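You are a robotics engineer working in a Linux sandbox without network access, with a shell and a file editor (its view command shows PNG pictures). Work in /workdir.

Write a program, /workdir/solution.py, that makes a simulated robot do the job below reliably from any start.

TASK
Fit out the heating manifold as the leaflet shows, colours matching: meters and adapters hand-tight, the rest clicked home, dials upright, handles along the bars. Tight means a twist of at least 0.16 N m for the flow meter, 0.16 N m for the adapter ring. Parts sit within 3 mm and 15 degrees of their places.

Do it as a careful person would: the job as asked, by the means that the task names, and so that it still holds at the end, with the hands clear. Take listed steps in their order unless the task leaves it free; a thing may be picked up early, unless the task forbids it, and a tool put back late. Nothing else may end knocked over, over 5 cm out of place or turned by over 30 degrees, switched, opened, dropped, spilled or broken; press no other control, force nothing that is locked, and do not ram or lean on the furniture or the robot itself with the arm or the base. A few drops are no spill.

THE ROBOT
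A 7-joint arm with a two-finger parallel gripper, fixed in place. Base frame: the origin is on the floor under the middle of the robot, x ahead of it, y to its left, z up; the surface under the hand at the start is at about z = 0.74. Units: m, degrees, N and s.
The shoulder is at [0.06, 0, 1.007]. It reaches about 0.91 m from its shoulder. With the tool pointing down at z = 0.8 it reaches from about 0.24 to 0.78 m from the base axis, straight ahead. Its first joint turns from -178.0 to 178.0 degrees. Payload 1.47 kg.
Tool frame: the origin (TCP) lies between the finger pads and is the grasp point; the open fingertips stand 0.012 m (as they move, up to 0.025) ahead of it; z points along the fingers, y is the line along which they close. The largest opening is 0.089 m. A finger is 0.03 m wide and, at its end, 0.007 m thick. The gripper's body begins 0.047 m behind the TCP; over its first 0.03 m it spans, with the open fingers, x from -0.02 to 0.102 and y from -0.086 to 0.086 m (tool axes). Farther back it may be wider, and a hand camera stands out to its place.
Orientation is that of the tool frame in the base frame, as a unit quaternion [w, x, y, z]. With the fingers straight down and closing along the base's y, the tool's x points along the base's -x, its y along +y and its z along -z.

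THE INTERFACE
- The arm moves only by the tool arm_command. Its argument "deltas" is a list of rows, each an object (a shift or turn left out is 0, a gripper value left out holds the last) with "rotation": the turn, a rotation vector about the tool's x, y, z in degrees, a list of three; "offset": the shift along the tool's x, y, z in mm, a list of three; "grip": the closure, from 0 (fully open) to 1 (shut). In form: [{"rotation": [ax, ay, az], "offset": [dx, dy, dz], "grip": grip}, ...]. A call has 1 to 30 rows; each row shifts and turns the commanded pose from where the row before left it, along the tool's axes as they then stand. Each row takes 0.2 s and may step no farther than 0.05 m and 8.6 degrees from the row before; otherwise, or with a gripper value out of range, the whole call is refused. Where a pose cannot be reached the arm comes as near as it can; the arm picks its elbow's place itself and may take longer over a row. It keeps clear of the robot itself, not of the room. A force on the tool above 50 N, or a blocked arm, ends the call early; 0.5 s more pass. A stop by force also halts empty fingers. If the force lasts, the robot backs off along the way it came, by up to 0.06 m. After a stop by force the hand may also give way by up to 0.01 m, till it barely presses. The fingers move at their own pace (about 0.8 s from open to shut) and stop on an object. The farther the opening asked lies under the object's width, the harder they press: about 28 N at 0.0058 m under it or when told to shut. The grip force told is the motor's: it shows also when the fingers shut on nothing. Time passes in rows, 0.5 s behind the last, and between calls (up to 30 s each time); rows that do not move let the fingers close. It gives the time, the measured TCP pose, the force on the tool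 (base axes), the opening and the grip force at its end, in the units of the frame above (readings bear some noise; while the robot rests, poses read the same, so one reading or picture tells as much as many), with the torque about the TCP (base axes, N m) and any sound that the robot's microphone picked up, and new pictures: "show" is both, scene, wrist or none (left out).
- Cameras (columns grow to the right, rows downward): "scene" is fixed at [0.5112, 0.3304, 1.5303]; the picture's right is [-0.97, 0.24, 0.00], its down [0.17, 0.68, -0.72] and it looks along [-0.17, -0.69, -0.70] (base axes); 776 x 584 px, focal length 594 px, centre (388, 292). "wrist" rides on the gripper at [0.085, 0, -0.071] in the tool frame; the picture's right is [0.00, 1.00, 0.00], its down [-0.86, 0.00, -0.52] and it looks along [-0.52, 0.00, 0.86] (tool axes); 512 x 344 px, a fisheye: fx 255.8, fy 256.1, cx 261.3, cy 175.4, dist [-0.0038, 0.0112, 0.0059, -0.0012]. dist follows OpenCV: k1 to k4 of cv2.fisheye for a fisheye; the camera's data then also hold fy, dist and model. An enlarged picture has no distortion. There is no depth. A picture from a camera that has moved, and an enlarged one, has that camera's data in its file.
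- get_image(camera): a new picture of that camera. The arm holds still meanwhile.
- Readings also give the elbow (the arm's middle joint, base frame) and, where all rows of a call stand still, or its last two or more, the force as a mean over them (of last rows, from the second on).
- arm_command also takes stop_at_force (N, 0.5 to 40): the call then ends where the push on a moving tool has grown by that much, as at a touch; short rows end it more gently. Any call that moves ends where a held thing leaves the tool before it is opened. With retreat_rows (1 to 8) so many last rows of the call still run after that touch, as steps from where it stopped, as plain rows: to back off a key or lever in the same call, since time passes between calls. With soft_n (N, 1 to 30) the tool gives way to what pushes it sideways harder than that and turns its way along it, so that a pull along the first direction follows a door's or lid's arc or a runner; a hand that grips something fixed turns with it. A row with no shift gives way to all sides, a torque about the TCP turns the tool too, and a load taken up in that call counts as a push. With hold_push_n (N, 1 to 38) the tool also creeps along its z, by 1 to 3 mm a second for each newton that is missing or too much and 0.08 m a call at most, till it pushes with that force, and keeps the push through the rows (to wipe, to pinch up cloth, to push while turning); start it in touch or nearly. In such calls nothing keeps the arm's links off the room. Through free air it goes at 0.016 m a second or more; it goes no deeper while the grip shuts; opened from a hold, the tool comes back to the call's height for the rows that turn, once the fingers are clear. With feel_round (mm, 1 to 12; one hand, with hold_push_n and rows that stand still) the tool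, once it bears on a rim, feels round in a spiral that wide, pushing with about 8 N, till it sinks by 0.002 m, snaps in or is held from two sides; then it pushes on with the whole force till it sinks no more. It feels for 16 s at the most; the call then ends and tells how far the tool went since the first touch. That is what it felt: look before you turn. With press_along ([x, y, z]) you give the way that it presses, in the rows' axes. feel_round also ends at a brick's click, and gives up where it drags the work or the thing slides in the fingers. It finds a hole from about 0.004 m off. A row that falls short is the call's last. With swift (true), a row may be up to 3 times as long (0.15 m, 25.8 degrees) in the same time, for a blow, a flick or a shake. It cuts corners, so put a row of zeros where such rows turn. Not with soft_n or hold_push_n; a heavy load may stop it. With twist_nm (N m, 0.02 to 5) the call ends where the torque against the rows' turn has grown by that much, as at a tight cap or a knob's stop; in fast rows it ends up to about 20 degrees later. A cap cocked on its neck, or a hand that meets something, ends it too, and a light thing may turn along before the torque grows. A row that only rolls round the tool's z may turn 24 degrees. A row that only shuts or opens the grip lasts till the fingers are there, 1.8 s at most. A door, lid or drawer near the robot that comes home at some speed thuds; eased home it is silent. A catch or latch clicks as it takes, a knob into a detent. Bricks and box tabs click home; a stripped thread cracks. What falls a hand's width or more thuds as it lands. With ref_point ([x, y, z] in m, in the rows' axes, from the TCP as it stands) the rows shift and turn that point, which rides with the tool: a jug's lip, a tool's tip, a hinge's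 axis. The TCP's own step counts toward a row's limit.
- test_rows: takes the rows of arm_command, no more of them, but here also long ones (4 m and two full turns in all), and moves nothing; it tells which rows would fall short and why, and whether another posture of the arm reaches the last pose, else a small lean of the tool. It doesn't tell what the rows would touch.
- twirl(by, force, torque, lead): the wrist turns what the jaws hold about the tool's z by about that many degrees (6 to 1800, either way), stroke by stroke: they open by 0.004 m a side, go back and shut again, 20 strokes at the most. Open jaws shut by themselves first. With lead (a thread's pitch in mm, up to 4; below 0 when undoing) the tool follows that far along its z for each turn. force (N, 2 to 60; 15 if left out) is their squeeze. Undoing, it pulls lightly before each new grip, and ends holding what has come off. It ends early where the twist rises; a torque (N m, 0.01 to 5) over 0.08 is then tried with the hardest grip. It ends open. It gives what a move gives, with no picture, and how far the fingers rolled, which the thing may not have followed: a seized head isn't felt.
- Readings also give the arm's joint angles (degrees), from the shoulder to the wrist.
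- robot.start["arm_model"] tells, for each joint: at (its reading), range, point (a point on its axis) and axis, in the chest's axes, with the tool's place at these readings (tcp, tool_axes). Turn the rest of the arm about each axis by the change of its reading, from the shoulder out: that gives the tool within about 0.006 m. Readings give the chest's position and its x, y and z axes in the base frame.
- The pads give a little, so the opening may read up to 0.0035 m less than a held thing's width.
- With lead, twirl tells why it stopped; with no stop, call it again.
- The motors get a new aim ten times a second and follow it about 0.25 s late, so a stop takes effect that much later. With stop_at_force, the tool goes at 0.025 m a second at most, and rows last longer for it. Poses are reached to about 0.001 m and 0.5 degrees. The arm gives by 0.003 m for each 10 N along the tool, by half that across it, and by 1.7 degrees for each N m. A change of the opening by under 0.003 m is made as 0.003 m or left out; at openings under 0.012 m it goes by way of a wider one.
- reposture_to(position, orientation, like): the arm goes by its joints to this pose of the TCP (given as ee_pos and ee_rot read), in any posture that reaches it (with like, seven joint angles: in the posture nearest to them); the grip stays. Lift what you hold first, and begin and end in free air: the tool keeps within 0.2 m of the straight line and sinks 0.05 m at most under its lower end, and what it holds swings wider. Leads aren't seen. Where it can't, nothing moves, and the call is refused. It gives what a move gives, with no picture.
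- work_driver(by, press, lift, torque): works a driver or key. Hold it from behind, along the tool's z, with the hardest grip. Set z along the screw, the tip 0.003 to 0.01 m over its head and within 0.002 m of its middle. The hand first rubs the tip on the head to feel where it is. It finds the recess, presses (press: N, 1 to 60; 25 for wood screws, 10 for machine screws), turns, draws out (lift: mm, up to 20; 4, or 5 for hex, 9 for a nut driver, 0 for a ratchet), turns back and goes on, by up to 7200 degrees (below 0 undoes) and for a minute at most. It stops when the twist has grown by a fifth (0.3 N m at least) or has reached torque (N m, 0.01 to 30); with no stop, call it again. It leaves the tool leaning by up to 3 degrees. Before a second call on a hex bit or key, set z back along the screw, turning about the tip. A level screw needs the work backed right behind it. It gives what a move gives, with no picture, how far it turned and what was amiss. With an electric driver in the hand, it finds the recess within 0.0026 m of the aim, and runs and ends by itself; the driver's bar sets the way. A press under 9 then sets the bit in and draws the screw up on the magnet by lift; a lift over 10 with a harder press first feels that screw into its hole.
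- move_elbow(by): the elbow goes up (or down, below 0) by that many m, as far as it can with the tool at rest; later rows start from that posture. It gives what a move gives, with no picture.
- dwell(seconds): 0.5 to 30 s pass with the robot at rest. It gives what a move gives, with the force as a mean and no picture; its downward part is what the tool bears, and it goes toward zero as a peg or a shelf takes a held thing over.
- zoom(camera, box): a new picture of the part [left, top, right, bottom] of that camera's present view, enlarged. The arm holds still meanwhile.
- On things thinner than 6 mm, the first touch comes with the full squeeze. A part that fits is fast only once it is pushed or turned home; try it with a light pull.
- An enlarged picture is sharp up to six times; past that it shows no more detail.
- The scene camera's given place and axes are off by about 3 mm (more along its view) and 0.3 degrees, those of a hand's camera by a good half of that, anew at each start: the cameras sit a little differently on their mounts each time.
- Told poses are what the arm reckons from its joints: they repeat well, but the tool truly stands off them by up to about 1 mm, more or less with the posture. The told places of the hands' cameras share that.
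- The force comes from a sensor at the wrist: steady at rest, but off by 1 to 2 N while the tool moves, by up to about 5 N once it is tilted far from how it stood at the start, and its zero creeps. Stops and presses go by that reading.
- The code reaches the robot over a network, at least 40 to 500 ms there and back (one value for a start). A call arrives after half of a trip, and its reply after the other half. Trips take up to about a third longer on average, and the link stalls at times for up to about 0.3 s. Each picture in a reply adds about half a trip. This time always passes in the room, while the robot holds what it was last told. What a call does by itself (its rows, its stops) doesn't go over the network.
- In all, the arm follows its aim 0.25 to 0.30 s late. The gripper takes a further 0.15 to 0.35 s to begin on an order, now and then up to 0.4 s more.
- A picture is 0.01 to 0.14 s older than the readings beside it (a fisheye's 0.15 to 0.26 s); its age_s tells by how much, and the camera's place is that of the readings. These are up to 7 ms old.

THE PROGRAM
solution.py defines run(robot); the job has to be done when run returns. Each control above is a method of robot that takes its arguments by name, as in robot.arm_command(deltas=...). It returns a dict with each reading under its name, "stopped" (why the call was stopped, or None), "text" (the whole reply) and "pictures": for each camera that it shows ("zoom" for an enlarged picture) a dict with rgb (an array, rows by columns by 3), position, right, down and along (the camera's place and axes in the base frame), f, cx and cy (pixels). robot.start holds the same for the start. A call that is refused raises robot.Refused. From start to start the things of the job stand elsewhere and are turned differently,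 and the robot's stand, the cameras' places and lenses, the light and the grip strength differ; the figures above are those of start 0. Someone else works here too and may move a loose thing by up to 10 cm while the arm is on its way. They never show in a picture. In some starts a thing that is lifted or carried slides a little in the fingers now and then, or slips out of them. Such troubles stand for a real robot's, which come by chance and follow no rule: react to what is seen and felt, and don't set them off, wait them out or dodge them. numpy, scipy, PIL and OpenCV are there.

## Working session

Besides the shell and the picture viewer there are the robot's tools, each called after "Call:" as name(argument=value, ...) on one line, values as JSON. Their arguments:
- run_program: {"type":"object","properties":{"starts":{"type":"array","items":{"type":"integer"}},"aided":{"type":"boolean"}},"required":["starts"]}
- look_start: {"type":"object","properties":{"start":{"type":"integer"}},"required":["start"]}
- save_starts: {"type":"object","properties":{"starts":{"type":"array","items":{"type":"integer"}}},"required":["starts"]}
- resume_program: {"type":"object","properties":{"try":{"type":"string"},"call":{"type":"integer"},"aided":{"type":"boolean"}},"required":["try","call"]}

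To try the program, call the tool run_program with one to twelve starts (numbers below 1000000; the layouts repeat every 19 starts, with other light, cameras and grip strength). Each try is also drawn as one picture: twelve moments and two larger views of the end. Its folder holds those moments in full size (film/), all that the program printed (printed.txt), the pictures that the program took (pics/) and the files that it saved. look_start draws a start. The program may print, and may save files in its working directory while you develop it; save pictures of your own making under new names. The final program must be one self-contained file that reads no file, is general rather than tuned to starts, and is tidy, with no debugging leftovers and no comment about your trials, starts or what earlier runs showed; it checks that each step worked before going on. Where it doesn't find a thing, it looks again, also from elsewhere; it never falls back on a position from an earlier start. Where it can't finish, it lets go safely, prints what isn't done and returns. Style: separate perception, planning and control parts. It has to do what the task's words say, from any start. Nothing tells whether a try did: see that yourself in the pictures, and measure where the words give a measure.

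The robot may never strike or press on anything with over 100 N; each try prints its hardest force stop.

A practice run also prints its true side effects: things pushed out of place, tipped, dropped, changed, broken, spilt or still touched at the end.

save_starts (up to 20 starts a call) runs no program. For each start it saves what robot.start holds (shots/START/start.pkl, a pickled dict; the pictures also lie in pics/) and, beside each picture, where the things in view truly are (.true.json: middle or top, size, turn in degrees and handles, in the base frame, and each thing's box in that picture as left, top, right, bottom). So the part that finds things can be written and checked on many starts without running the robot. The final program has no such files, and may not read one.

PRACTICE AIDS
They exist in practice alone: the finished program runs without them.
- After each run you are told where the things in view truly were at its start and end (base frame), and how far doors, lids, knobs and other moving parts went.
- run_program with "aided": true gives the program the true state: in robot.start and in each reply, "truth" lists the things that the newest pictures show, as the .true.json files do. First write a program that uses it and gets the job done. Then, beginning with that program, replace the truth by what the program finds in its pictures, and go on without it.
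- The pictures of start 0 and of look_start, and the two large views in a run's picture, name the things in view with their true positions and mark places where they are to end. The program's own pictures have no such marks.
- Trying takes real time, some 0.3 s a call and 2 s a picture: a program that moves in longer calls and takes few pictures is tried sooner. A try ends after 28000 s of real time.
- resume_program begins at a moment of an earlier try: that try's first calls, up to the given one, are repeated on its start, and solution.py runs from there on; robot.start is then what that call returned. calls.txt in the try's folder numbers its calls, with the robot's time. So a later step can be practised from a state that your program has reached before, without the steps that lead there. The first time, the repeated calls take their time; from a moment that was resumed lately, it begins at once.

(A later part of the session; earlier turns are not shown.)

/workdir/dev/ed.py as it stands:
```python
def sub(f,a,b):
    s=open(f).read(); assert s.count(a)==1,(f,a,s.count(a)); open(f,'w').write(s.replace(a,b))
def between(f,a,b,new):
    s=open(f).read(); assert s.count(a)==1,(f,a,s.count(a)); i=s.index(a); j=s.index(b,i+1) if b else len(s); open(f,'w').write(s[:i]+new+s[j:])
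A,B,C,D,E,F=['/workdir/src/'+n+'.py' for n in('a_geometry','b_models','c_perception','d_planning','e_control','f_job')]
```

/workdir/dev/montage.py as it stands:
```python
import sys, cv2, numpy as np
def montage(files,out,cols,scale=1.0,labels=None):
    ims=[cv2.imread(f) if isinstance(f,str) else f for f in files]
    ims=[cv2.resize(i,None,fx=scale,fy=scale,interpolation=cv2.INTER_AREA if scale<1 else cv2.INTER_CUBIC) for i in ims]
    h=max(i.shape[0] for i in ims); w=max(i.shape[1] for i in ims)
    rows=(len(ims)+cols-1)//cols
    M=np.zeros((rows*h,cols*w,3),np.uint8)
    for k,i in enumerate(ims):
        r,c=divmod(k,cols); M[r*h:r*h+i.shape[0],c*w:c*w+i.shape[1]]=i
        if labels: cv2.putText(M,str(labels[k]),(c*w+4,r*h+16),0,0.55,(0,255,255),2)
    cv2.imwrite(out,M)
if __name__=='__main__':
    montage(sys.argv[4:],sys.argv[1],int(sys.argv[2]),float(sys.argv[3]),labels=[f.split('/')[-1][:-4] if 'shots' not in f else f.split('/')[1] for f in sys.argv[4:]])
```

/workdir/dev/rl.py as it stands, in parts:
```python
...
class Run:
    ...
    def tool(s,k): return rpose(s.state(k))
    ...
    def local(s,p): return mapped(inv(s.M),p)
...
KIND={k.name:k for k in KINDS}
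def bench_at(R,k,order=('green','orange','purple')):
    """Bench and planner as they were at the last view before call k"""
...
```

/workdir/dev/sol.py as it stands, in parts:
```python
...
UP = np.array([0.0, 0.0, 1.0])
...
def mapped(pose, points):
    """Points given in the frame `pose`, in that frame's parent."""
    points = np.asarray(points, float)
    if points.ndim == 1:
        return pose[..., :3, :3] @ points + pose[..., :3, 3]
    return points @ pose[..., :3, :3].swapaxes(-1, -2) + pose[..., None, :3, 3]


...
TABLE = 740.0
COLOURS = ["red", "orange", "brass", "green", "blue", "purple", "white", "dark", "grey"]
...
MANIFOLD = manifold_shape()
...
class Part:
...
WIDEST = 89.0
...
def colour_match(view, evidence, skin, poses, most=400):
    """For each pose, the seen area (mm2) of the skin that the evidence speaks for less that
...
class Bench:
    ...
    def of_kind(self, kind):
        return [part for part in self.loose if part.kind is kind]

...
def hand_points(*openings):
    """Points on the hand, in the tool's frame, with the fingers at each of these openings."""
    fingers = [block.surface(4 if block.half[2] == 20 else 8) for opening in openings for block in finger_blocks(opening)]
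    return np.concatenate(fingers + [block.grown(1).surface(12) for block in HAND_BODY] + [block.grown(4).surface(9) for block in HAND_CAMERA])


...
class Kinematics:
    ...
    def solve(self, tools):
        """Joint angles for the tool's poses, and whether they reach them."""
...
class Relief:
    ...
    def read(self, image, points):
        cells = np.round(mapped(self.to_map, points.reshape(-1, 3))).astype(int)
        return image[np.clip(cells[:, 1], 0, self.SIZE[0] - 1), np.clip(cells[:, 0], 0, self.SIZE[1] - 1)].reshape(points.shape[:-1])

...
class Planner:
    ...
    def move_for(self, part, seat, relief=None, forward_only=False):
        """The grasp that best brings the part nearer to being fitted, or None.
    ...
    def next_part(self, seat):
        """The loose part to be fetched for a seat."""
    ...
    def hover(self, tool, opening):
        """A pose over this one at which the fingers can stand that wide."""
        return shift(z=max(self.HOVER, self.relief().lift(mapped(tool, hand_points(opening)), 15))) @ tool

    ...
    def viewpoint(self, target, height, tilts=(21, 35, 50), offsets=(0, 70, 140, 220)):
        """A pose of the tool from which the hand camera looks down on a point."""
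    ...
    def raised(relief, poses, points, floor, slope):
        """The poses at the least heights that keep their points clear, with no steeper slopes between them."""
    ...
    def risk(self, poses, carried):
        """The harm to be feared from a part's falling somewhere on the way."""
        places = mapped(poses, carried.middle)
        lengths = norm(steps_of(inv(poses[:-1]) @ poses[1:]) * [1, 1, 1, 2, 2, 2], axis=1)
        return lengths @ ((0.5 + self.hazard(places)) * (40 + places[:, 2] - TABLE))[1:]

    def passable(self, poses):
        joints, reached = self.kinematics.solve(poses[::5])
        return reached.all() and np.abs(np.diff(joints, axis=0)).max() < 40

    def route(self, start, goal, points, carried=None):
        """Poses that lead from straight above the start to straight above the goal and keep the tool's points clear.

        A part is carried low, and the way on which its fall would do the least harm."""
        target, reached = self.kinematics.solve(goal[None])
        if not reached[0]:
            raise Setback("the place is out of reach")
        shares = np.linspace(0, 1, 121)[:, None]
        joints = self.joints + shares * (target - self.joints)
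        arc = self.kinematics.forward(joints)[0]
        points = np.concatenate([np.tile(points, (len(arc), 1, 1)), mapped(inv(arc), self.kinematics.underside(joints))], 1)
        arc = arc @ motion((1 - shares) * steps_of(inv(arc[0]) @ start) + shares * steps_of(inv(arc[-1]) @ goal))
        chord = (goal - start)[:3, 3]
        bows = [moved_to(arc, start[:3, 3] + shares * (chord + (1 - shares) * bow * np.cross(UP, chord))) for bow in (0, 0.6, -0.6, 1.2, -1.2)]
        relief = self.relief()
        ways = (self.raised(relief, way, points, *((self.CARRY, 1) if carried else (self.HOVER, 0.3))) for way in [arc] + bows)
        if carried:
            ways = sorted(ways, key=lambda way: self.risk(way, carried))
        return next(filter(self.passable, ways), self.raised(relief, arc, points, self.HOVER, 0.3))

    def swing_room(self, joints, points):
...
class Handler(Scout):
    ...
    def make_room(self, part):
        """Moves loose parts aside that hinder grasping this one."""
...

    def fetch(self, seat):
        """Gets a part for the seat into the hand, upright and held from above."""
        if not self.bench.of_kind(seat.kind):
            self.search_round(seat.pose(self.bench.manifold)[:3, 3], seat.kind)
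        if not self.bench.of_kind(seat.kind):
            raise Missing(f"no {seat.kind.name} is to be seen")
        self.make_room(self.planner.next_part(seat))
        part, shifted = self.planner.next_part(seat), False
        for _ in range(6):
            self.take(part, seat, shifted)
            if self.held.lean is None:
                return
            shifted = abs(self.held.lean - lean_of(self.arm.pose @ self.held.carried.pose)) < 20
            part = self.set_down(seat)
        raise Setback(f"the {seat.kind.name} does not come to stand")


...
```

```bash
cd /workdir; sed -n 1,308p src/c_perception.py
```

```text
# =============================================================================
# Perception
# =============================================================================

class View:
    """A picture, the camera that took it, and what is known to block its sight."""

    def __init__(self, picture, mount=np.eye(4), grey=None, screens=()):
        self.rgb = np.asarray(picture["rgb"], np.float32)
        self.told = np.eye(4)
        axes = np.array([picture["right"], picture["down"], picture["along"]], float).T
        self.told[:3, :3] = Rotation.from_matrix(axes).as_matrix()
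        self.told[:3, 3] = 1000 * np.asarray(picture["position"])
        self.pose = self.told @ mount
        self.focal = np.array([picture["f"], picture.get("fy") or picture["f"]])
        self.centre = np.array([picture["cx"], picture["cy"]]) - 0.5
        self.fisheye = picture.get("dist")
        self.screens = list(screens)
        self.known_slopes = {}
        self.grey = np.median(self.rgb[::4, ::4].reshape(-1, 3), 0) if grey is None else grey

    @property
    def eye(self):
        return self.pose[:3, 3]

    def bent(self, angle):
        return angle * np.polyval([*self.fisheye[::-1], 1], angle ** 2)

    def pixels(self, local):
        """Where points given in the camera's frame show."""
        if self.fisheye is None:
            return self.centre + self.focal * local[..., :2] / np.maximum(local[..., 2:], 1e-3)
        off = norm(local[..., :2], axis=-1, keepdims=True) + 1e-9
        return self.centre + self.focal * local[..., :2] / off * self.bent(np.arctan2(off, local[..., 2:]))

    def project(self, points):
        return self.pixels(mapped(inv(self.pose), points))

    def on_level(self, pixels, height):
        """The points at that height which the pixels look at."""
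        flat = (pixels - self.centre) / self.focal
        ahead = np.ones_like(flat[..., :1])
        if self.fisheye is not None:
            angles = np.linspace(0, 1.5, 200)
            angle = np.interp(norm(flat, axis=-1, keepdims=True), self.bent(angles), angles)
            flat, ahead = unit(flat) * np.sin(angle), np.cos(angle)
        rays = np.concatenate([flat, ahead], -1) @ self.pose[:3, :3].T
        return self.eye + rays * (height - self.eye[2]) / np.minimum(rays[..., 2:], -0.02)

    def contains(self, pixels, margin=2):
        return ((pixels > margin) & (pixels < np.array(self.rgb.shape[1::-1]) - 1 - margin)).all(-1)

    @staticmethod
    def sample(image, pixels):
        """Interpolates an image at a two-dimensional array of pixels."""
        return cv2.remap(image, pixels.astype(np.float32), None, cv2.INTER_LINEAR, borderValue=0)

    @cached_property
    def balanced(self):
        """The picture with the table's grey at 1."""
        return cv2.GaussianBlur((self.rgb + 2) / (self.grey + 2).astype(np.float32), (0, 0), 0.6)

    def shows(self, points):
        """Whether each point lies in the picture with nothing known in front of it."""
        shown = self.contains(self.project(points), 4)
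        for screen in self.screens:
            shown &= ~screen.hides(points, self.eye)
        return shown

    def slopes(self, scale):
        """The products xx, xy and yy of the picture's slopes per mm, for things of `scale` pixels a mm."""
        scale = 1.25 ** np.round(np.log(scale) / np.log(1.25))
        if scale not in self.known_slopes:
            smooth = cv2.GaussianBlur(self.balanced, (0, 0), 0.25 * scale)
            y, x = (slope * scale / (smooth.mean(2, keepdims=True) + 0.4) for slope in np.gradient(smooth, axis=(0, 1)))
            products = np.stack([(x * x).sum(2), (x * y).sum(2), (y * y).sum(2)], -1).astype(np.float32)
            self.known_slopes[scale] = cv2.GaussianBlur(products, (0, 0), 0.4 * scale)
        return self.known_slopes[scale]

    @cached_property
    def hsv(self):
        return cv2.split(cv2.cvtColor(self.balanced, cv2.COLOR_RGB2HSV))

    def tint(self, middle, width, least):
        """How well each pixel lies in a range of hues with at least that saturation, from 0 to 1."""
        hue, saturation, value = self.hsv
        return ramp(np.abs(wrap(hue - middle)), width + 5, width) * ramp(saturation, least - 0.1, least + 0.1) * ramp(value, 0.1, 0.2)

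    @cached_property
    def colours(self):
        """For each of COLOURS, how much each pixel looks like it, from 0 to 1."""
        (_, saturation, value), tint = self.hsv, self.tint
        pixel = (self.eye[2] - TABLE) / self.focal[0]
        small = cv2.resize(np.clip(100 * value, 60, 135).astype(np.uint8), None, fx=pixel / 5, fy=pixel / 5, interpolation=cv2.INTER_AREA)
        ground = cv2.resize(cv2.medianBlur(small, 21), value.shape[::-1]).astype(np.float32) / 100
        plain = ramp(saturation, 0.35, 0.22)
        ridge = value / cv2.morphologyEx(value, cv2.MORPH_OPEN, np.ones((int(7 / pixel) * 2 + 1,) * 2))
        return np.stack([tint(0, 10, 0.42), tint(25, 6, 0.45), tint(46, 8, 0.48), tint(135, 28, 0.24),
                         tint(220, 15, 0.42), tint(270, 20, 0.28), plain * ramp(value / ground, 1.0, 1.2),
                         ramp(saturation, 0.5, 0.35) * ramp(value / ground, 0.85, 0.65), plain * ramp(ridge, 1.06, 1.24) * ramp(value / ground, 1.3, 1.1)]).astype(np.float32)


def telling(colours, upward):
    """How much a surface's colour tells: white that faces sideways looks as grey as the table."""
    return np.where(colours == COLOURS.index("white"), ramp(upward, 0.05, 0.45), 1)


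def colour_votes(view, evidence, colours, pixels, upward):
    """What the evidence says of rows of surface points; grey ones may look dark unless they face upward."""
    votes = np.zeros(upward.shape)
    for colour in np.unique(colours):
        these = colours == colour
        votes[:, these] = view.sample(evidence[colour], pixels[:, these])
        if COLOURS[colour] == "grey":
            dark = view.sample(evidence[COLOURS.index("dark")], pixels[:, these])
            votes[:, these] += ramp(upward[:, these], 0.8, 0.4) * np.maximum(dark - votes[:, these], 0)
    return votes


def colour_match(view, evidence, skin, poses, most=400):
    """For each pose, the seen area (mm2) of the skin that the evidence speaks for less that
    which it speaks against, and the whole area that faces the camera."""
    points, normals, areas, colours = (column[:most] for column in skin)
    areas = areas * max(1, len(skin[0]) / most)
    local, upward = inv(view.pose) @ poses, poses[:, 2, :3] @ normals.T
    seen = mapped(local, points)
    facing = areas * np.maximum(0, -(normals @ local[:, :3, :3].swapaxes(1, 2) * unit(seen)).sum(-1)) * telling(colours, upward)
    return (colour_votes(view, evidence, colours, view.pixels(seen), upward) * facing).sum(1), facing.sum(1)


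def climb(score, pose, pivot, strides, rounds=4):
    """Moves a pose uphill on `score` in ever smaller strides."""
    strides = np.array(strides, float)
    moves = grid(*[(0, -1, 1) if stride else (0,) for stride in strides])
    place = np.zeros(6)
    for _ in range(rounds):
        for _ in range(8):
            best = np.argmax(score(nudged(pose, place + moves * strides, pivot)))
            place += moves[best] * strides
            if best == 0:
                break
        strides /= 2
    return nudged(pose, place, pivot)


def nearest_edges(view, pixels, normals, gate):
    """For each pixel, the way along its normal to a strong, near edge, and that edge's strength."""
    steps = np.arange(-2 * gate - 1.5, 2 * gate + 1.6, 0.5)
    profile = view.sample(view.balanced, pixels[:, None] + steps[:, None] * normals[:, None])
    level = (profile[:, 2:] + profile[:, :-2]).mean(-1) / 2 + 0.4
    slope = norm(profile[:, 2:] - profile[:, :-2], axis=-1) / level
    before, here, after = slope[:, :-2], slope[:, 1:-1], slope[:, 2:]
    places = steps[2:-2] + 0.25 * (before - after) / np.minimum(before - 2 * here + after, -1e-6)
    peaks = np.where((here >= before) & (here > after), here, 0)
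    best = (np.sqrt(peaks) * np.exp(-0.5 * (steps[2:-2] / gate) ** 2)).argmax(1)[:, None]
    return np.take_along_axis(places, best, 1)[:, 0], np.take_along_axis(peaks, best, 1)[:, 0]


def fit_edges(views, shape, relative, spread, gates=(1.2, 0.8, 0.6, 0.4, 0.4), start=None):
    """Finds the unknowns for which the shape's edges lie on those in the views.

    relative(unknowns, view) is the shape's pose in that camera's frame, and `spread` says how far
    from zero each unknown is expected. Returns them and the share of the edges that were found.
    """
    spread = np.maximum(np.asarray(spread, float), 1e-4)
    unknowns = np.zeros(len(spread)) if start is None else np.array(start, float)
    found = 0.0
    for gate in gates:
        rows, misses, weights = [], [], []
        for view in views:
            local = relative(unknowns, view)
            points, directions = shape.edges(inv(local)[:3, 3])
            shown = view.shows(mapped(view.pose @ local, points))
            points, directions = points[shown], directions[shown]
            if len(points) < 10:
                continue
            pixels = view.pixels(mapped(local, points))
            normals = unit(view.pixels(mapped(local, points + 0.05 * directions)) - pixels)[:, ::-1] * [1, -1]
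            scale = view.focal[0] / np.median(norm(mapped(local, points), axis=1))
            miss, strength = nearest_edges(view, pixels, normals, max(1.0, gate * scale))
            slopes = [((view.pixels(mapped(relative(unknowns + 0.01 * axis, view), points)) - pixels) * normals).sum(1) / 0.01
                      for axis in np.eye(len(spread))]
            noise = max(0.5, 0.15 * scale)
            rows.append(np.array(slopes).T / noise)
            misses.append(miss / noise)
            weights.append(ramp(strength, 0.02, 0.12))
        if not rows:
            break
        rows, misses, weights = np.concatenate(rows), np.concatenate(misses), np.concatenate(weights)
        step = np.zeros(len(spread))
        for _ in range(4):
            trust = 0.1 * weights / (1 + ((misses - rows @ step) * 0.4 / gate) ** 2)
            step = np.linalg.solve(rows.T * trust @ rows + np.diag(spread ** -2), rows.T * trust @ misses - unknowns / spread ** 2)
        unknowns += step
        found = np.mean((weights > 0.2) & (np.abs(misses - rows @ step) < 2))
    return unknowns, found


def spot_manifold(view):
    """The manifold's rough pose from any view of the bench, and how well it fits, up to about 1."""
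    cell = 4.0
    xs, ys = np.arange(-300, 1100, cell), np.arange(-1000, 1000, cell)

    def plan_view(image, height):
        return view.sample(image, view.project(grid(xs, ys, [TABLE + height])).reshape(len(xs), len(ys), 2))

    def stencil(inside, outside):
        return (inside / inside.sum() - outside / outside.sum()).astype(np.float32)

    hue, saturation, _ = view.hsv
    wood = plan_view((ramp(saturation, 0.1, 0.35) * (np.abs(hue - 38) < 18)).astype(np.float32), 12)
    brass = (ramp(saturation, 0.55, 0.68) * (np.abs(hue - 43) < 14)).astype(np.float32)
    bosses = [(plan_view(brass, BAR_TOP[FLOW] + 8), PORTS + (VENT_PORT,), FLOW),
              (plan_view(brass, BAR_TOP[RETURN] + 9), PORTS, RETURN)]
    span = np.arange(-64, 65) * cell
    best = (-1.0, np.eye(4))
    for heading in range(0, 360, 3):
        x, y, _ = mapped(turn(z=-heading), grid(span, span, [0])).T.reshape(3, len(span), len(span))
        off = np.maximum(np.abs(x + 17) - 183, np.abs(y) - 83)
        score = cv2.filter2D(wood, -1, stencil(off < 0, (off > 5) & (off < 30)), borderType=cv2.BORDER_CONSTANT)
        for image, places, bar in bosses:
            off = np.min([np.hypot(x - place, y - bar) for place in places], 0)
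            score += 0.4 * cv2.filter2D(image, -1, stencil(off < 12, (off > 18) & (off < 28)), borderType=cv2.BORDER_CONSTANT)
        i, j = np.unravel_index(score.argmax(), score.shape)
        pose = shift(xs[i], ys[j], TABLE) @ turn(z=heading)
        faces_robot = inv(pose)[1, 3] < 0
        if faces_robot and score[i, j] > best[0]:
            best = (score[i, j], pose)
    return best[1], best[0]


def calibrate(views, rough):
    """Fits the manifold's pose and the hand camera's true seat on its mount to close views.

    Returns both and the share of the manifold's edges that were found."""
    spread = np.array([20, 20, 0.6, 0, 0, 5, 4, 4, 5, 0.25, 0.25, 0.25]) + 1e-4

    def relative(unknowns, view):
        return inv(view.told @ motion(unknowns[6:])) @ rough @ motion(unknowns[:6])

    bosses = np.array([lathe.origin + lathe.corners[:, 1].max() * UP for lathe in MANIFOLD.lathes])
    def score(view, poses):
        return colour_match(view, {COLOURS.index("brass"): brass[view]}, MANIFOLD.skin, poses)[0]

    brass = {view: 2 * view.tint(48, 13, 0.52) - 1 for view in views}
    tries = rough @ motion(grid(np.arange(-40, 41, 4), np.arange(-56, 57, 4), [0], [0], [0], [-4, -2, 0, 2, 4]))
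    nearer = tries[sum(score(view, tries) for view in views).argmax()]
    sightings = []
    for view in views:
        pixels = view.project(mapped(climb(partial(score, view), nearer, nearer, [2, 2, 4, 0, 0, 1], 3), bosses))
        sightings.append((view, pixels, view.contains(pixels)))

    def misses(unknowns):
        return np.concatenate([(view.pixels(mapped(relative(unknowns, view), bosses)) - pixels)[shown].ravel()
                               for view, pixels, shown in sightings] + [unknowns / spread])

    start = least_squares(misses, np.zeros(12), x_scale=spread, loss="soft_l1").x
    unknowns, found = fit_edges(views, MANIFOLD, relative, spread, (1.0, 0.8, 0.6, 0.5, 0.4, 0.4), start)
    return rough @ motion(unknowns[:6]), motion(unknowns[6:]), found


def find_leaflet(view, manifold):
    """The leaflet's pose, found by the brown plan of the manifold on it, or None."""
    hue, saturation, _ = view.hsv
    brown = (ramp(saturation, 0.2, 0.4) * ramp(np.abs(hue - 37), 16, 10)).astype(np.float32)
    points = PLAN_PANEL.pose[:3, 3] + grid(np.arange(-94, 95, 6), np.arange(-42, 43, 4), [0])
    off = PLAN_PANEL.distance(points)
    weights = (off < 0.5) / (off < 0.5).sum() - (off > 0.5) / (off > 0.5).sum()
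    lean = turn(x=LEAFLET_LEAN)

    def score(stands):
        return view.sample(brown, view.project(mapped(stands @ lean, points))) @ weights

    stands = manifold @ motion(grid(np.arange(-150, 151, 15), np.arange(150, 351, 10), [0], [0], [0], np.arange(-24, 25, 8)))
    stand = stands[score(stands).argmax()]
    stand = climb(score, stand, stand @ shift(x=100), [6, 6, 0, 0, 0, 3])
    if score(stand[None])[0] < 0.3:
        return None
    steps, _ = fit_edges([view], Shape([], [SHEET, PLAN_PANEL]), lambda steps, view: inv(view.pose) @ stand @ motion(steps) @ lean,
                         [10, 10, 0, 0, 0, 3], (6, 4, 3, 2, 2))
    return stand @ motion(steps) @ lean


def read_actuator_order(view, leaflet):
    """The actuators' colours on the leaflet's plan, from the valve end on, or None."""
    ring = mapped(turn(z=np.arange(0, 360, 15)), [6.0, 0, 0])
    pixels = view.project(mapped(leaflet, np.array([ring + [x, y, 0] for x, y in PLAN_VALVES])))
    shares = {colour: view.sample(view.colours[COLOURS.index(colour)], pixels).mean(1) for colour in ACTUATORS}
    order = max(itertools.permutations(ACTUATORS), key=lambda order: sum(shares[c][i] for i, c in enumerate(order)))
    return order if sum(shares[colour][i] > 0.4 for i, colour in enumerate(order)) >= 2 else None


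def edge_match(view, shape, poses):
    """For poses near the first, how well the shape's edges fall on edges of the same direction."""
    points, directions = shape.edges(mapped(inv(poses[0]), view.eye))
    shown = np.flatnonzero(view.shows(mapped(poses[0], points)))
    shown = shown[::len(shown) // 150 + 1]
    if len(shown) < 10:
        return np.zeros(len(poses))
    points, directions = points[shown], directions[shown]
    x, y = unit(view.project(mapped(poses[0], points + 0.05 * directions)) - view.project(mapped(poses[0], points))).T
    scale = view.focal[0] / norm(poses[0, :3, 3] - view.eye)
    xx, xy, yy = np.moveaxis(view.sample(view.slopes(scale), view.project(mapped(poses, points))), -1, 0)
    strength = np.sqrt(np.maximum((xx - yy) * (y * y - x * x) - 4 * xy * x * y, 0))
    return (strength / (strength + 0.15)).mean(1)


def refined(view, part, pivot, spread, gates=(0.7, 0.5, 0.4, 0.4)):
```

```bash
cd /workdir; sed -n 396,630p src/c_perception.py
```

```text
def refit_manifold(view, manifold):
    """The manifold's pose as the arm reckons it in its present posture."""
    back = inv(view.pose)
    steps, found = fit_edges([view], MANIFOLD, lambda steps, _: back @ manifold @ motion(steps), [0.8, 0.8, 0.2, 0, 0, 0], (0.8, 0.6, 0.4, 0.4))
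    return manifold @ motion(steps) if found > 0.5 else manifold


class PartFinder:
    """Finds loose parts in one view by matching their models to its colours and edges."""
    CELL = 4.0

    def __init__(self, view, manifold):
        self.view = view
        self.woodwork = [block.at(manifold) for block in WOODWORK]
        height, width = view.rgb.shape[:2]
        coarse = grid(np.arange(1.5, height, 4), np.arange(1.5, width, 4))[:, ::-1]
        ground = view.on_level(coarse, TABLE + 8)

        def mask(covered):
            covered = cv2.dilate(covered.reshape(-1, (width + 2) // 4).astype(np.uint8), np.ones((2, 2), np.uint8))
            return 1 - cv2.resize(covered, (width, height), interpolation=cv2.INTER_NEAREST).astype(np.float32)

        hidden = (BENCH.at(manifold).distance(ground) > 0) | (view.rgb[1::4, 1::4].max(2).ravel()[:len(ground)] < 4)
        for screen in view.screens:
            hidden |= screen.grown(1.5).hides(ground, view.eye)
        floor = view.on_level(coarse, TABLE + 0.5)
        self.open = mask(hidden)
        bare = mask(np.any([block.hides(floor, view.eye) for block in self.woodwork], 0))
        self.evidence = (2 * view.colours - 1) * self.open
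        wooden = 1 - mask(np.any([block.grown([-4, -4, 0]).hides(floor, view.eye) for block in self.woodwork], 0))
        brass, orange, dark, grey = (self.evidence[COLOURS.index(colour)] for colour in ("brass", "orange", "dark", "grey"))
        brass += bare * ((2 * view.tint(44, 9, 0.3) - 1) * self.open - brass)
        for layer, trust in ((orange, 0.6), (dark, 0.3)):
            layer *= np.where((layer > 0) & (bare == 0), trust, 1)
        _, saturation, value = view.hsv
        unlike_wood = (1 - view.tint(35, 25, 0.2)) * ramp(saturation, 0.5, 0.35) * ramp(value, 1.4, 1.1)
        for layer in (dark, grey):
            layer += wooden * ((2 * unlike_wood - 1) * self.open - layer)

    def skin(self, part):
        return part.kind.shape.skin_from(mapped(inv(part.pose), self.view.eye))

    def score(self, skin, poses, most=300):
        return colour_match(self.view, self.evidence, skin, poses, most)[0]

    def judge(self, part):
        """The area (mm2) that speaks for the part, the area of it that shows, and that area's share of the whole."""
        skin, pose = self.skin(part), part.pose[None]
        (area,), (whole,) = colour_match(self.view, self.evidence, skin, pose, 2000)
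        (shown,), _ = colour_match(self.view, [self.open] * len(COLOURS), skin, pose, 2000)
        return area, max(shown, 1), shown / whole

    def seeds(self, kind):
        """Places on the table round which the kind's colour shows."""
        scale = self.view.focal[0] / (self.view.eye[2] - TABLE) / 4
        evidence = cv2.resize(np.maximum(self.evidence[COLOURS.index(kind.colour)], 0), None, fx=0.25, fy=0.25, interpolation=cv2.INTER_AREA)
        blur, least = (14, 0.01) if kind in THERMOMETERS.values() else (9, 0.08)
        marked = cv2.GaussianBlur(evidence, (0, 0), blur * scale) > least
        pixels = np.argwhere(marked.repeat(2, 0).repeat(2, 1))[:, ::-1] * 2.0
        places = self.view.on_level(pixels, TABLE + kind.anchor)[:, :2]
        return np.unique(np.round(places / self.CELL), axis=0) * self.CELL

    def ground(self, points, inset):
        """The height of the table, or of the woodwork less a border, under each point."""
        heights = np.full(points.shape[:-1], TABLE)
        for block in self.woodwork:
            heights[block.distance(points * [1, 1, 0] + block.pose[2, 3] * UP) < -inset] = block.top
        return heights

    def sunken(self, part, inset):
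        points = mapped(part.pose, part.kind.outline)
        return (self.ground(points, inset) - points[:, 2]).max() > 1.5

    def settled(self, part):
        """The part raised or lowered till it bears on the table or the woodwork."""
        points = mapped(part.pose, part.kind.outline)
        return Part(part.kind, shift(z=(self.ground(points, 4) - points[:, 2]).max()) @ part.pose)

    def propped(self, part):
        """The ways in which a part may lie wholly or partly on the woodwork, with their odds."""
        leans = np.zeros(1) if abs(part.pose[2, 2]) > 0.97 else np.arange(-32, 33, 8)
        ways = [self.settled(Part(part.kind, pose)) for pose in nudged(part.pose, np.outer(leans, np.eye(6)[4]), part.pivot())]
        heights = np.array([mapped(way.pose, UP * part.kind.anchor)[2] for way in ways])
        return [(self.sharpened(self.settled(self.fitted(way))), 0.9 - 0.015 * above)
                for way, above in zip(ways, heights - heights.min()) if above < 7]

    def fitted(self, part):
        """The part slid and turned on the table to where it fits best."""
        turns = 8.0 if part.kind.shape.blocks or abs(part.pose[2, 2]) < 0.97 else 0.0
        return Part(part.kind, climb(partial(self.score, self.skin(part)), part.pose, part.pivot(), [2, 2, 0, 0, 0, turns], 3))

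    def sharpened(self, part):
        """The part slid and turned to where its edges fit as well."""
        turns = np.arange(-12, 13, 3) if part.kind.shape.blocks or abs(part.pose[2, 2]) < 0.97 else [0]
        steps = np.concatenate([np.zeros((1, 6)), grid(np.arange(-3, 4), np.arange(-3, 4), [0], [0], [0], turns)])
        poses = nudged(part.pose, steps, part.pivot())
        area, whole = colour_match(self.view, self.evidence, self.skin(part), poses, 300)
        best = np.argmax(edge_match(self.view, part.kind.shape, poses) + 0.5 * area / whole)
        return refined(self.view, Part(part.kind, poses[best]), part.pivot(), [1, 1, 0, 0, 0, 3], (0.8, 0.6, 0.5))

    def guesses(self, kind):
        """Parts of this kind that might lie in the view, each with the odds of its way of resting."""
        places = self.seeds(kind)
        for attitude, odds in kind.attitudes() if len(places) else ():
            headings = np.arange(0, 360, 18) if abs(attitude[2, 2]) < 0.97 or kind.shape.blocks else np.zeros(1)
            poses = shift(places[:, 0], places[:, 1], TABLE)[:, None] @ turn(z=headings) @ attitude
            skin = kind.shape.skin_from(mapped(inv(attitude), 1e4 * UP))
            scores = np.concatenate([self.score(skin, batch.reshape(-1, 4, 4), 2000 // (len(headings) + 2))
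                                     for batch in batches(poses, 100)]).reshape(poses.shape[:2])
            for _ in range(12):
                place, heading = np.unravel_index(scores.argmax(), scores.shape)
                if scores[place, heading] < 30:
                    break
                scores[np.ix_(norm(places - places[place], axis=1) < 24, np.abs(wrap(headings - headings[heading])) < 100)] = 0
                yield self.fitted(Part(kind, poses[place, heading])), odds

    def parts(self, expected=(), doubted=()):
        """The parts that explain the most of the view without lying in each other, and the shares of them that show."""
        known = [(Part(part.kind, part.pose), 1.0) for part in expected if self.view.contains(self.view.project(part.middle))]
        guesses = []
        for part, odds in itertools.chain(known, *(self.guesses(kind) for kind in KINDS)):
            area, shown, share = self.judge(part)
            if share < 0.3 or area < 0.2 * shown:
                continue
            flat = self.sharpened(part)
            ways = [] if self.sunken(flat, 4) else [(flat, odds)]
            if self.sunken(flat, 1.5):
                ways += [(way, odds * more) for way, more in self.propped(part)]
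            for part, odds in ways:
                area, shown, share = self.judge(part)
                part.match = odds * np.sqrt(max(area, 0) / shown * edge_match(self.view, part.kind.shape, part.pose[None])[0])
                doubts = sum(other.kind is part.kind and norm(other.middle - part.middle) < 15
                             and other.pose[:3, 2] @ part.pose[:3, 2] > 0.95 for other in doubted)
                guesses.append((area * part.match ** 2 * 0.6 ** doubts, part, share))
        found = []
        for _, part, share in sorted(guesses, key=lambda guess: -guess[0]):
            if part.match > 0.28 and not any(overlap(part, other) for other, _ in found):
                found.append((with_dial_read(self.view, part), share))
        return found


def overlap(one, other):
    """Whether two parts would have to lie in each other."""
    if norm(one.middle - other.middle) > 70:
        return False
    points = mapped(one.pose, np.concatenate([block.grown(-3).surface(5) for block in one.kind.hull if block.half.min() > 4]))
    return min(block.distance(points).min() for block in other.obstacles()) < -2


class Bench:
    """All that is known of the workplace."""

    def __init__(self):
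        self.manifold = self.measured = self.leaflet = None
        self.loose, self.doubted, self.seats = [], [], []

    def place_manifold(self, pose):
        self.manifold = self.measured = pose
        self.leaflet = pose @ shift(y=200) @ turn(x=LEAFLET_LEAN)

    @property
    def fitted(self):
        return [Part(seat.kind, seat.pose(self.manifold)) for seat in self.seats if seat.filled]

    def seat_for(self, kind):
        """The next seat to be filled with such a part."""
        return min((seat for seat in self.seats if seat.kind is kind), key=lambda seat: seat.filled)

    def pipework(self):
        return [block.at(self.manifold) for block in PIPEWORK]

    def screens(self):
        """What hides things from a camera, loose parts aside."""
        fitted = [block.at(part.pose) for part in self.fitted for block in part.kind.hull]
        return self.pipework() + fitted + [SHEET.at(self.leaflet).grown(6)]

    def fixtures(self):
        """Blocks that hold all but the parts."""
        stand, rise, run = self.leaflet @ turn(x=-LEAFLET_LEAN), np.sin(np.radians(LEAFLET_LEAN)), np.cos(np.radians(LEAFLET_LEAN))
        leaflet = [Block.spanning((-215, 215), (up * run - 3, 200), (0, (up + 8) * rise + 2)).at(stand) for up in range(0, 303, 8)]
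        return self.pipework() + [block.at(self.manifold) for block in WOODWORK + [BACK_OF_BENCH]] + leaflet

    def of_kind(self, kind):
        return [part for part in self.loose if part.kind is kind]

    def unfitted(self, kind):
        return kind.count - sum(seat.filled for seat in self.seats if seat.kind is kind)

    def missing(self, kind):
        """How many such parts are neither fitted nor surely known on the bench."""
        return self.unfitted(kind) - sum(part.match > 0.36 for part in self.of_kind(kind))

    def forget(self, part):
        self.loose = [other for other in self.loose if other is not part]

    @contextlib.contextmanager
    def testing(self, part):
        """Doubts from now on that the part lies so if what is done with it fails."""
        try:
            yield
        except Setback:
            self.doubted.append(part)
            raise

    def take_in(self, view):
        """Brings the list of loose parts up to date with a view, and returns those plainly seen in it."""
        finder = PartFinder(view, self.manifold)
        found = finder.parts(self.loose, self.doubted)
        plain = [part for part, share in found if share > 0.6]

        def gone(part):
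            area, shown, share = finder.judge(part)
            for new, showing in found:
                outdone = new.match > part.match or share > 0.6 and (new.kind is part.kind or showing > 0.9)
                if showing > 0.6 and outdone and overlap(part, new):
                    return True
            hidden = any(block.hides(part.middle, view.eye) for other in plain for block in other.obstacles())
            return share > 0.6 and area < 0.1 * shown and not hidden

        kept = [part for part in self.loose if not gone(part)]
        plain = [part for part in plain if not any(overlap(part, other) for other in kept)]
        for part in kept:
            part.age += 1
        self.loose = []
        for kind in KINDS:
            count = self.unfitted(kind)
            rivals = sorted((part for part in plain + kept if part.kind is kind), key=lambda part: 0.04 * min(part.age, 2) - part.match)
            self.loose += rivals[:count] + [part for part in rivals[count:] if part.match > 0.4 and part.age < 8]
        return [part for part in plain if part in self.loose]
```

```bash
cd /workdir; grep -h "tighten" runs/02[23]_*/log.txt | awk '{print $2, $4, $6}' | python3 -c "
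import sys,numpy as np
r=[l.split() for l in sys.stdin]
ok=np.array([[float(a[1]),float(a[2])] for a in r if a[0]=='True']); print(len(r),len(ok),'turned',np.percentile(ok[:,0],[0,5,50,95,100]),'Mz',np.percentile(ok[:,1],[0,5,50,95,100]))
print([a for a in r if a[0]!='True'])"
grep -h "  push" runs/02[23]_*/log.txt | awk '{print $2,$3,$4}' | sort | uniq -c | sort -k2,2n -k3 | awk '{printf "%s; ", $0}' | sed 's/  */ /g' | cut -c1-1500; echo; grep -h "FEEL" runs/02[23]_*/log.txt | wc -l; grep -l Traceback runs/0{18,19,20,21,22,23}*/log.txt; grep -h -o "crack[a-z]*" runs/02*/log.txt | wc -l
python3 - <<'E'
import ast,re,glob
src=''.join(open(f).read() for f in sorted(glob.glob('/workdir/src/*.py')))
t=ast.parse(src)
names=set()
for n in ast.walk(t):
    if isinstance(n,(ast.FunctionDef,ast.ClassDef)): names.add(n.name)
    if isinstance(n,ast.Name) and isinstance(n.ctx,ast.Store): names.add(n.id)
    if isinstance(n,ast.Attribute) and isinstance(n.ctx,ast.Store): names.add(n.attr)
    if isinstance(n,ast.arg): names.add(n.arg)
    if isinstance(n,ast.alias): names.add(n.asname or n.name)
loads=set()
for n in ast.walk(t):
    if isinstance(n,ast.Name) and isinstance(n.ctx,ast.Load): loads.add(n.id)
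    if isinstance(n,ast.Attribute) and isinstance(n.ctx,ast.Load): loads.add(n.attr)
print('unused',sorted(names-loads))
for f in ast.walk(t):
    if isinstance(f,ast.FunctionDef):
        st={n.id for n in ast.walk(f) if isinstance(n,ast.Name) and isinstance(n.ctx,ast.Store)}|{a.arg for a in f.args.args}
        ld={n.id for n in ast.walk(f) if isinstance(n,ast.Name) and isinstance(n.ctx,ast.Load)}
        if st-ld-{'_','self'}: print(f.name,st-ld-{'_','self'})
L=[len(l) for l in src.split('\n')]; print(sum(l>120 for l in L),sum(l>130 for l in L),sum(l>140 for l in L),max(L))
E
```

```text
144 144 turned [1060.   1063.   1065.   1074.85 1078.  ] Mz [0.24 0.24 0.26 0.29 0.3 ]
[]
 15 10 NO CLICK; 1 10 clicked 1; 5 10 clicked 13; 27 10 clicked 14; 1 10 clicked 15; 5 10 clicked 17; 15 10 clicked 18; 49 10 clicked 19; 25 10 clicked 20; 7 10 clicked 22; 17 10 clicked 23; 41 10 clicked 24; 27 10 clicked 25; 2 10 clicked 26; 7 10 clicked 27; 7 10 clicked 28; 10 10 clicked 29; 1 10 clicked 30; 2 20 clicked 15; 3 20 clicked 16; 1 20 clicked 17; 5 20 clicked 26; 1 20 clicked 27; 2 20 clicked 35; 1 20 clicked 36; 

204
0
unused ['_', '__init__', '__str__']
81 28 10 174grep: runs/020*/log.txt: No such file or directory
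```

```bash
cd /workdir/dev; export OMP_NUM_THREADS=1; python3 - <<'E'
from ed import *
sub(D,'''        ways = (self.raised(relief, way, points, *((self.CARRY, 1) if carried else (self.HOVER, 0.3))) for way in [arc] + bows)
        if carried:
            ways = sorted(ways, key=lambda way: self.risk(way, carried))
        return next(filter(self.passable, ways), self.raised(relief, arc, points, self.HOVER, 0.3))
''','''        floor, slopes = (self.CARRY, (1, 4)) if carried else (self.HOVER, (0.3, 1, 4))
        for slope in slopes:
            ways = (self.raised(relief, way, points, floor, slope) for way in [arc] + bows)
            for way in sorted(ways, key=lambda way: self.risk(way, carried)) if carried else ways:
                if self.passable(way):
                    return way
        return self.raised(relief, arc, points, self.HOVER, 1)
''')
sub(F,'''    def fetch(self, seat):
        """Gets a part for the seat into the hand, upright and held from above."""
        if not self.bench.of_kind(seat.kind):
''','''    def choose(self, seat):
        """The loose part to be fetched for the seat; if none is known, it is searched for."""
        if not self.bench.of_kind(seat.kind):
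''')
sub(F,'''        self.make_room(self.planner.next_part(seat))
        part, shifted = self.planner.next_part(seat), False
''','''        return self.planner.next_part(seat)

    def fetch(self, seat):
        """Gets a part for the seat into the hand, upright and held from above."""
        self.make_room(self.choose(seat))
        part, shifted = self.choose(seat), False
''')
sub(C,'''    bosses = np.array([lathe.origin + lathe.corners[:, 1].max() * UP for lathe in MANIFOLD.lathes])
    def score(view, poses):
        return colour_match(view, {COLOURS.index("brass"): brass[view]}, MANIFOLD.skin, poses)[0]

''','''    def score(view, poses):
        return colour_match(view, {COLOURS.index("brass"): brass[view]}, MANIFOLD.skin, poses)[0]

    bosses = np.array([lathe.origin + lathe.corners[:, 1].max() * UP for lathe in MANIFOLD.lathes])
''')
E
python3 -c "import build"; python3 - <<'E'
from rl import *
import time
for n,k,goal in (('023_start70',421,None),('023_start65',40,'hover')):
    R=Run(n); b,P=bench_at(R,k); start=R.tool(k)
    if goal is None: g=P.viewpoint(np.append(start[:2,3],TABLE),330)
    else:
        part=P.next_part(b.seats[0]); g=P.hover(P.move_for(part,b.seats[0]).tool,WIDEST)
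    t=time.time(); r=P.route(start,g,hand_points(89)); print(n,P.passable(r),R.local(r[0,:3,3]),R.local(r[-1,:3,3]),R.local(g[:3,3]),time.time()-t)
R=Run('023_start69'); k=823; b,P=bench_at(R,k); e=[e for e in R.L['events'] if e[0]=='inhand' and e[1]<=k][-1]
carried=Part(KIND[e[2]],inv(R.tool(k))@e[4]); b.loose=[p for p in b.loose if p.kind is not carried.kind]
g=R.tool(828); pts=np.concatenate([hand_points(37),mapped(carried.pose,carried.kind.outline)])
r=P.route(R.tool(k),g,pts,carried); j,ok=P.kinematics.solve(r[::5]); print(P.passable(r)); print(R.local(r[:30:3,:3,3])); print(j[:6],ok[:6])
E
cd ..; awk '/^SEAT/{k=$2" "$3} /FEEL/{print k}' runs/02[23]_*/log.txt | sort | uniq -c
```

```text
023_start70 True [386.4  71.7 139.4] [353.4  28.9 233.7] [353.4  28.9 233.7] 0.17670273780822754
023_start65 True [319.2  40.1 323.6] [327.1 132.6 139.1] [327.1 132.6 113.4] 0.157989501953125
False
[[ -6.8  91.1 187.6]
 [-16.5  88.2 187.6]
 [-26.1  85.1 189.6]
 [-35.6  81.9 199.6]
 [-44.9  78.5 206.6]
 [-54.2  74.9 208.6]
 [-63.3  71.1 208.6]
 [-72.2  67.2 208.6]
 [-81.   63.1 208.6]
 [-89.7  58.8 208.6]]
[[  6.4  61.5   0.1  29.    1.6 107.    7. ]
 [  7.9  58.    0.   33.5   1.7 104.2   7.5]
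 [  9.3  58.9   0.   29.4   1.9 107.5   8.2]
 [ 10.8  56.6   0.   32.6   2.1 106.5   8.8]
 [ 12.2  53.8   0.   37.6   2.2 104.2   9.4]
 [ 13.6  51.7   0.   41.5   2.4 102.5   9.9]] [False  True  True  True  True  True]
     34 adapter ring
     10 air vent
     16 blue handle
     24 blue thermometer
     26 flow meter
      6 green actuator
     38 locking collar
      6 orange actuator
      6 purple actuator
     13 red handle
     25 red thermometer
```

```bash
cd /workdir; cp -r src src_v6; awk 'length>120{print FILENAME":"FNR":"$0}' src/*.py | sed 's#src/\(.\)_[a-z]*.py#\1#'
```

```text
b:31:                   Block.spanning((STEMS - 2.8, STEMS + 2.8), (y - 2.8, y + 2.8), (top + 16.9, top + 17), colour="brass")]
b:123:    return Kind(f"{colour} actuator", Shape([Lathe(outline)]), colour, 30, stack((21, 0, 47), (8, 47, 50)), (0, 90, 180),
b:130:    return Kind(f"{colour} thermometer", Shape([Lathe(outline)]), colour, 25, stack((4, 0, 19), (19, 19, 32)), (0, 49, 90, 180),
b:131:                [Hold(26, 38, dip=7), Hold(22.5, 38, dip=7, cost=2), Hold(9, 9, cost=4)], straddle=27, shoulder=32, facings=(0,))
b:137:    return Kind(f"{colour} handle", Shape([hub], [bar]), colour, 18, stack((10, 0, 14)) + [bar.grown(0.6)], (0, 108, 180),
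b:138:                [Hold(22, 10, "y", dip=6), Hold(21, 52, "x", dip=7), Hold(14, 30, "z", cost=3), Hold(4, 20, "x", cost=4),
b:144:    [(0, 0, "brass"), (6.4, 0, "brass"), (7.9, 1.4, "brass"), (7.9, 11.2, "brass"), (12.6, 11.2, "brass"), (12.6, 23, "brass"),
b:149:    [(0, 0, "brass"), (6.6, 0, "brass"), (8, 1.5, "brass"), (8, 10.6, "brass"), (13.5, 10.6, "brass"), (16, 13.7, "brass"),
b:154:    [(14.2, 0, "red"), (16.4, 0, "red"), (16.4, 15.8, "red"), (9.3, 15.8, "red"), (9.3, 12.9, "red"), (14.2, 12.9, "red")])]),
b:155:    "red", 10, stack((16, 0, 16)), (0, 90, 180), [Hold(10, 32, dip=7), Hold(5, 32, dip=7, cost=2), Hold(8, 16, "z", cost=2)],
b:158:    [(14.3, 0.4, "grey"), (20.9, 0.4, "grey"), (20.9, 9.9, "dark"), (17, 9.9, "grey"), (17, 18.8, "grey"), (14.3, 18.8, "dark")])]),
b:224:    actuators = [Seat(ACTUATORS[colour], seat.x, RETURN, 62, 63, 71.5, on=seat) for colour, seat in zip(actuator_colours, adapters)]
c:87:        return ramp(np.abs(wrap(hue - middle)), width + 5, width) * ramp(saturation, least - 0.1, least + 0.1) * ramp(value, 0.1, 0.2)
c:94:        small = cv2.resize(np.clip(100 * value, 60, 135).astype(np.uint8), None, fx=pixel / 5, fy=pixel / 5, interpolation=cv2.INTER_AREA)
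c:100:                         ramp(saturation, 0.5, 0.35) * ramp(value / ground, 0.85, 0.65), plain * ramp(ridge, 1.06, 1.24) * ramp(value / ground, 1.3, 1.1)]).astype(np.float32)
c:127:    facing = areas * np.maximum(0, -(normals @ local[:, :3, :3].swapaxes(1, 2) * unit(seen)).sum(-1)) * telling(colours, upward)
c:181:            slopes = [((view.pixels(mapped(relative(unknowns + 0.01 * axis, view), points)) - pixels) * normals).sum(1) / 0.01
c:193:            step = np.linalg.solve(rows.T * trust @ rows + np.diag(spread ** -2), rows.T * trust @ misses - unknowns / spread ** 2)
c:223:            score += 0.4 * cv2.filter2D(image, -1, stencil(off < 12, (off > 18) & (off < 28)), borderType=cv2.BORDER_CONSTANT)
c:274:    stands = manifold @ motion(grid(np.arange(-150, 151, 15), np.arange(150, 351, 10), [0], [0], [0], np.arange(-24, 25, 8)))
c:279:    steps, _ = fit_edges([view], Shape([], [SHEET, PLAN_PANEL]), lambda steps, view: inv(view.pose) @ stand @ motion(steps) @ lean,
c:311:    steps, found = fit_edges([view], part.kind.shape, lambda steps, _: back @ nudged(part.pose, steps, pivot), spread, gates)
c:343:        return refined(view, Part(part.kind, poses[agreement(view, part.kind, poses).argmax()]), pinch, [1, 0.6, 0.2, 0.15, 0.2, 0.5])
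c:377:    middles = grid(np.arange(-10, 11, 2), np.arange(-10, 11, 2), np.arange(seat.home, seat.mouth + 6, 2.5) + kind.height / 2)
c:392:    part = max((refined(view, guess, guess.pivot(), [1.5, 1.5, 2, 4, 4, 4], (1, 0.7, 0.5, 0.4, 0.4)) for guess in guesses), key=partial(rating, view))
c:400:    steps, found = fit_edges([view], MANIFOLD, lambda steps, _: back @ manifold @ motion(steps), [0.8, 0.8, 0.2, 0, 0, 0], (0.8, 0.6, 0.4, 0.4))
c:427:        brass, orange, dark, grey = (self.evidence[COLOURS.index(colour)] for colour in ("brass", "orange", "dark", "grey"))
c:452:        evidence = cv2.resize(np.maximum(self.evidence[COLOURS.index(kind.colour)], 0), None, fx=0.25, fy=0.25, interpolation=cv2.INTER_AREA)
c:478:        ways = [self.settled(Part(part.kind, pose)) for pose in nudged(part.pose, np.outer(leans, np.eye(6)[4]), part.pivot())]
c:486:        return Part(part.kind, climb(partial(self.score, self.skin(part)), part.pose, part.pivot(), [2, 2, 0, 0, 0, turns], 3))
c:510:                scores[np.ix_(norm(places - places[place], axis=1) < 24, np.abs(wrap(headings - headings[heading])) < 100)] = 0
c:515:        known = [(Part(part.kind, part.pose), 1.0) for part in expected if self.view.contains(self.view.project(part.middle))]
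c:527:                part.match = odds * np.sqrt(max(area, 0) / shown * edge_match(self.view, part.kind.shape, part.pose[None])[0])
c:542:    points = mapped(one.pose, np.concatenate([block.grown(-3).surface(5) for block in one.kind.hull if block.half.min() > 4]))
c:575:        stand, rise, run = self.leaflet @ turn(x=-LEAFLET_LEAN), np.sin(np.radians(LEAFLET_LEAN)), np.cos(np.radians(LEAFLET_LEAN))
c:576:        leaflet = [Block.spanning((-215, 215), (up * run - 3, 200), (0, (up + 8) * rise + 2)).at(stand) for up in range(0, 303, 8)]
c:623:            rivals = sorted((part for part in plain + kept if part.kind is kind), key=lambda part: 0.04 * min(part.age, 2) - part.match)
d:23:    fingers = [block.surface(4 if block.half[2] == 20 else 8) for opening in openings for block in finger_blocks(opening)]
d:24:    return np.concatenate(fingers + [block.grown(1).surface(12) for block in HAND_BODY] + [block.grown(4).surface(9) for block in HAND_CAMERA])
d:75:            step = (eased @ np.linalg.solve(effects.swapaxes(1, 2) @ eased + 0.02 * np.eye(6), misses[..., None]))[..., 0]
d:97:            corners = mapped(turn(z=np.arange(0, 360, 15)), [1, 0, 0]) if block.round else grid([-1, 1], [-1, 1], [0])[[0, 1, 3, 2]]
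d:99:            cv2.fillConvexPoly(self.heights, np.round(16 * outline).astype(np.int32), int(np.ceil(block.top - TABLE)), shift=4)
d:103:        return image[np.clip(cells[:, 1], 0, self.SIZE[0] - 1), np.clip(cells[:, 0], 0, self.SIZE[1] - 1)].reshape(points.shape[:-1])
d:159:        return Relief(self.bench.manifold, self.bench.fixtures() + [block for part in parts for block in part.obstacles()])
d:180:        costs = (0.002 * np.abs(joints - self.joints).max(1) + ramp(elbow, 125, 146) + ramp(elbow, 50, 30) + ramp(roll, 135, 166)
d:196:            for block, (fingers, room) in itertools.product(part.kind.hull if part else (), ((spread, 1.5), (shut, -3.5))):
d:216:                along, across, _ = mapped(turn(z=-headings[0] - skew) @ moved_to(part.pose, np.zeros(3)), part.kind.outline - hold.point).T
d:227:        miss = np.abs(np.degrees(np.arccos(np.clip(carried[:, :3, 2] @ ups, -1, 1))) - lean) / (kind.wobble if lean == 0 else 12)
d:241:        heading, tilt, slide, dip = grid(headings, tilts, slides, np.unique(np.minimum([3.5, 5.5, 7.5, 20], hold.dip))).T
d:242:        tools = moved_to(hand_pose(heading, tilt), mapped(part.pose, hold.point)) @ shift(x=slide, z=dip - finger_reach(hold.width))
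d:261:            options.append(Grasp(tools[best], Part(part.kind, inv(tools[best]) @ part.pose), hold, opening, totals[best]))
d:286:        ahead = bearing(seat.pose(self.bench.manifold)[:3, 3] - self.kinematics.shoulder) - bearing(self.bench.manifold[:3, 0])
d:288:        runs = [list(run) for free, run in itertools.groupby(headings, lambda heading: costs[int(heading / 5) % 72] < 4) if free]
d:321:                ways.append((kind.holds[0], None, tools, costs + self.seat_heading(seat, at_seat, inv(tools) @ part.pose)[1] - at_seat.min()))
d:342:        for further, holds in () if forward_only else ((ideal, kind.holds), (ideal + self.MAKESHIFT, self.skewed_holds(part))):
d:369:        costs = [self.effort(part, [other]) + self.effort(other) + norm(other.middle - part.middle) / 20 for other in near]
d:376:            if min(norm((part.middle - other.pose(self.bench.manifold)[:3, 3])[:2]) for other in earlier or [seat]) < 190:
d:398:        return min(carried.kind.rests, key=lambda rest: self.stances(carried.kind, carried.pose[None], width, rest)[1][0] + 15 * (rest != lean))
d:404:        return 2.5 * ramp(BENCH.distance(level), -170, -60) + 2 * ramp(WOODWORK[0].distance(level), 40, 0) + 2 * ramp(reach, 640, 760)
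d:410:        costs = 4 * ramp(free, 95, 40) + norm((spots - near)[:, :2], axis=1) / 250 + ramp(np.abs(reach - 470), 60, 160) + self.hazard(spots)
d:434:        costs = self.assess(relief, shift(z=1) @ tools, (width, min(width + 16, WIDEST)), np.repeat([cost for _, cost in spots], len(headings)))
d:442:            best = min(best, (costs[index] + (onward.cost if onward else 50), tools[index]), key=lambda option: option[0])
d:455:        costs = (rows[:, 2] / 60 + np.abs(rows[:, 0] - bearing(-inward)) / 90 + norm(unit(seen)[:, :2] - [0, -0.17], axis=1) * 4
d:456:                 + self.strain(relief, tools, [0]) + np.where(relief.lift(mapped(tools, hand_points(WIDEST)), 15) > 0, np.inf, 0))
d:491:        points = np.concatenate([np.tile(points, (len(arc), 1, 1)), mapped(inv(arc), self.kinematics.underside(joints))], 1)
d:494:        bows = [moved_to(arc, start[:3, 3] + shares * (chord + (1 - shares) * bow * np.cross(UP, chord))) for bow in (0, 0.6, -0.6, 1.2, -1.2)]
e:30:            rows = [{"offset": step[:3], "rotation": step[3:]} for step in np.array(steps[first:first + 30], float).tolist()]
e:88:        return bool(self.command([np.array([0, 0, lead / 360, 0, 0, 1]) * angle / count] * count + self.PAUSE, **options))
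e:94:            self.note(self.robot.reposture_to(position=(pose[:3, 3] / 1000).tolist(), orientation=quaternion.tolist(), like=joints.tolist()))
f:103:                    order = read_actuator_order(self.cameras.zoom(mapped(leaflet, PLAN_PANEL.pose[:3, 3]), 200), leaflet)
f:137:        places = [(mapped(self.bench.manifold, aside + [x, y, 0]), height) for x, y, height in self.OVERVIEW + self.NOOKS]
f:142:        for look in (lambda: self.cameras.zoom(part.middle, 280, self.screens()), lambda: self.look_down(part.middle, 330)):
f:231:        part = Part(held.carried.kind, came_to_rest(Part(held.carried.kind, self.arm.pose @ held.carried.pose), lean), 0.6)
f:299:        return seat.pose(self.bench.manifold, height) @ turn(z=heading + bearing((hand_pose(0, 0) @ carried)[:3, 0])) @ inv(carried)
f:311:        self.bench.manifold = refit_manifold(self.cameras.zoom(mouth, 200, self.screens()[len(PIPEWORK):]), self.bench.measured)
f:343:        view = self.cameras.zoom(seat.pose(self.bench.manifold, seat.rest + seat.kind.height / 2)[:3, 3], 190, self.screens())
f:411:        top = seat.pose(self.bench.manifold, seat.rest + kind.shoulder + finger_reach(kind.straddle)) @ hand_pose(heading, 0)
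f:445:        """Starts the thread under a light push, and turns the part in stroke by stroke; `turned` is how far it is in already."""
f:453:        poses = nudged(self.arm.pose, np.outer(np.linspace(0, -before, int(before / 8) + 2), np.eye(6)[5]), seat.pose(self.bench.manifold))
f:522:            self.take(min(self.bench.of_kind(part.kind) or [part], key=lambda known: norm(known.middle - part.middle)), seat)
```

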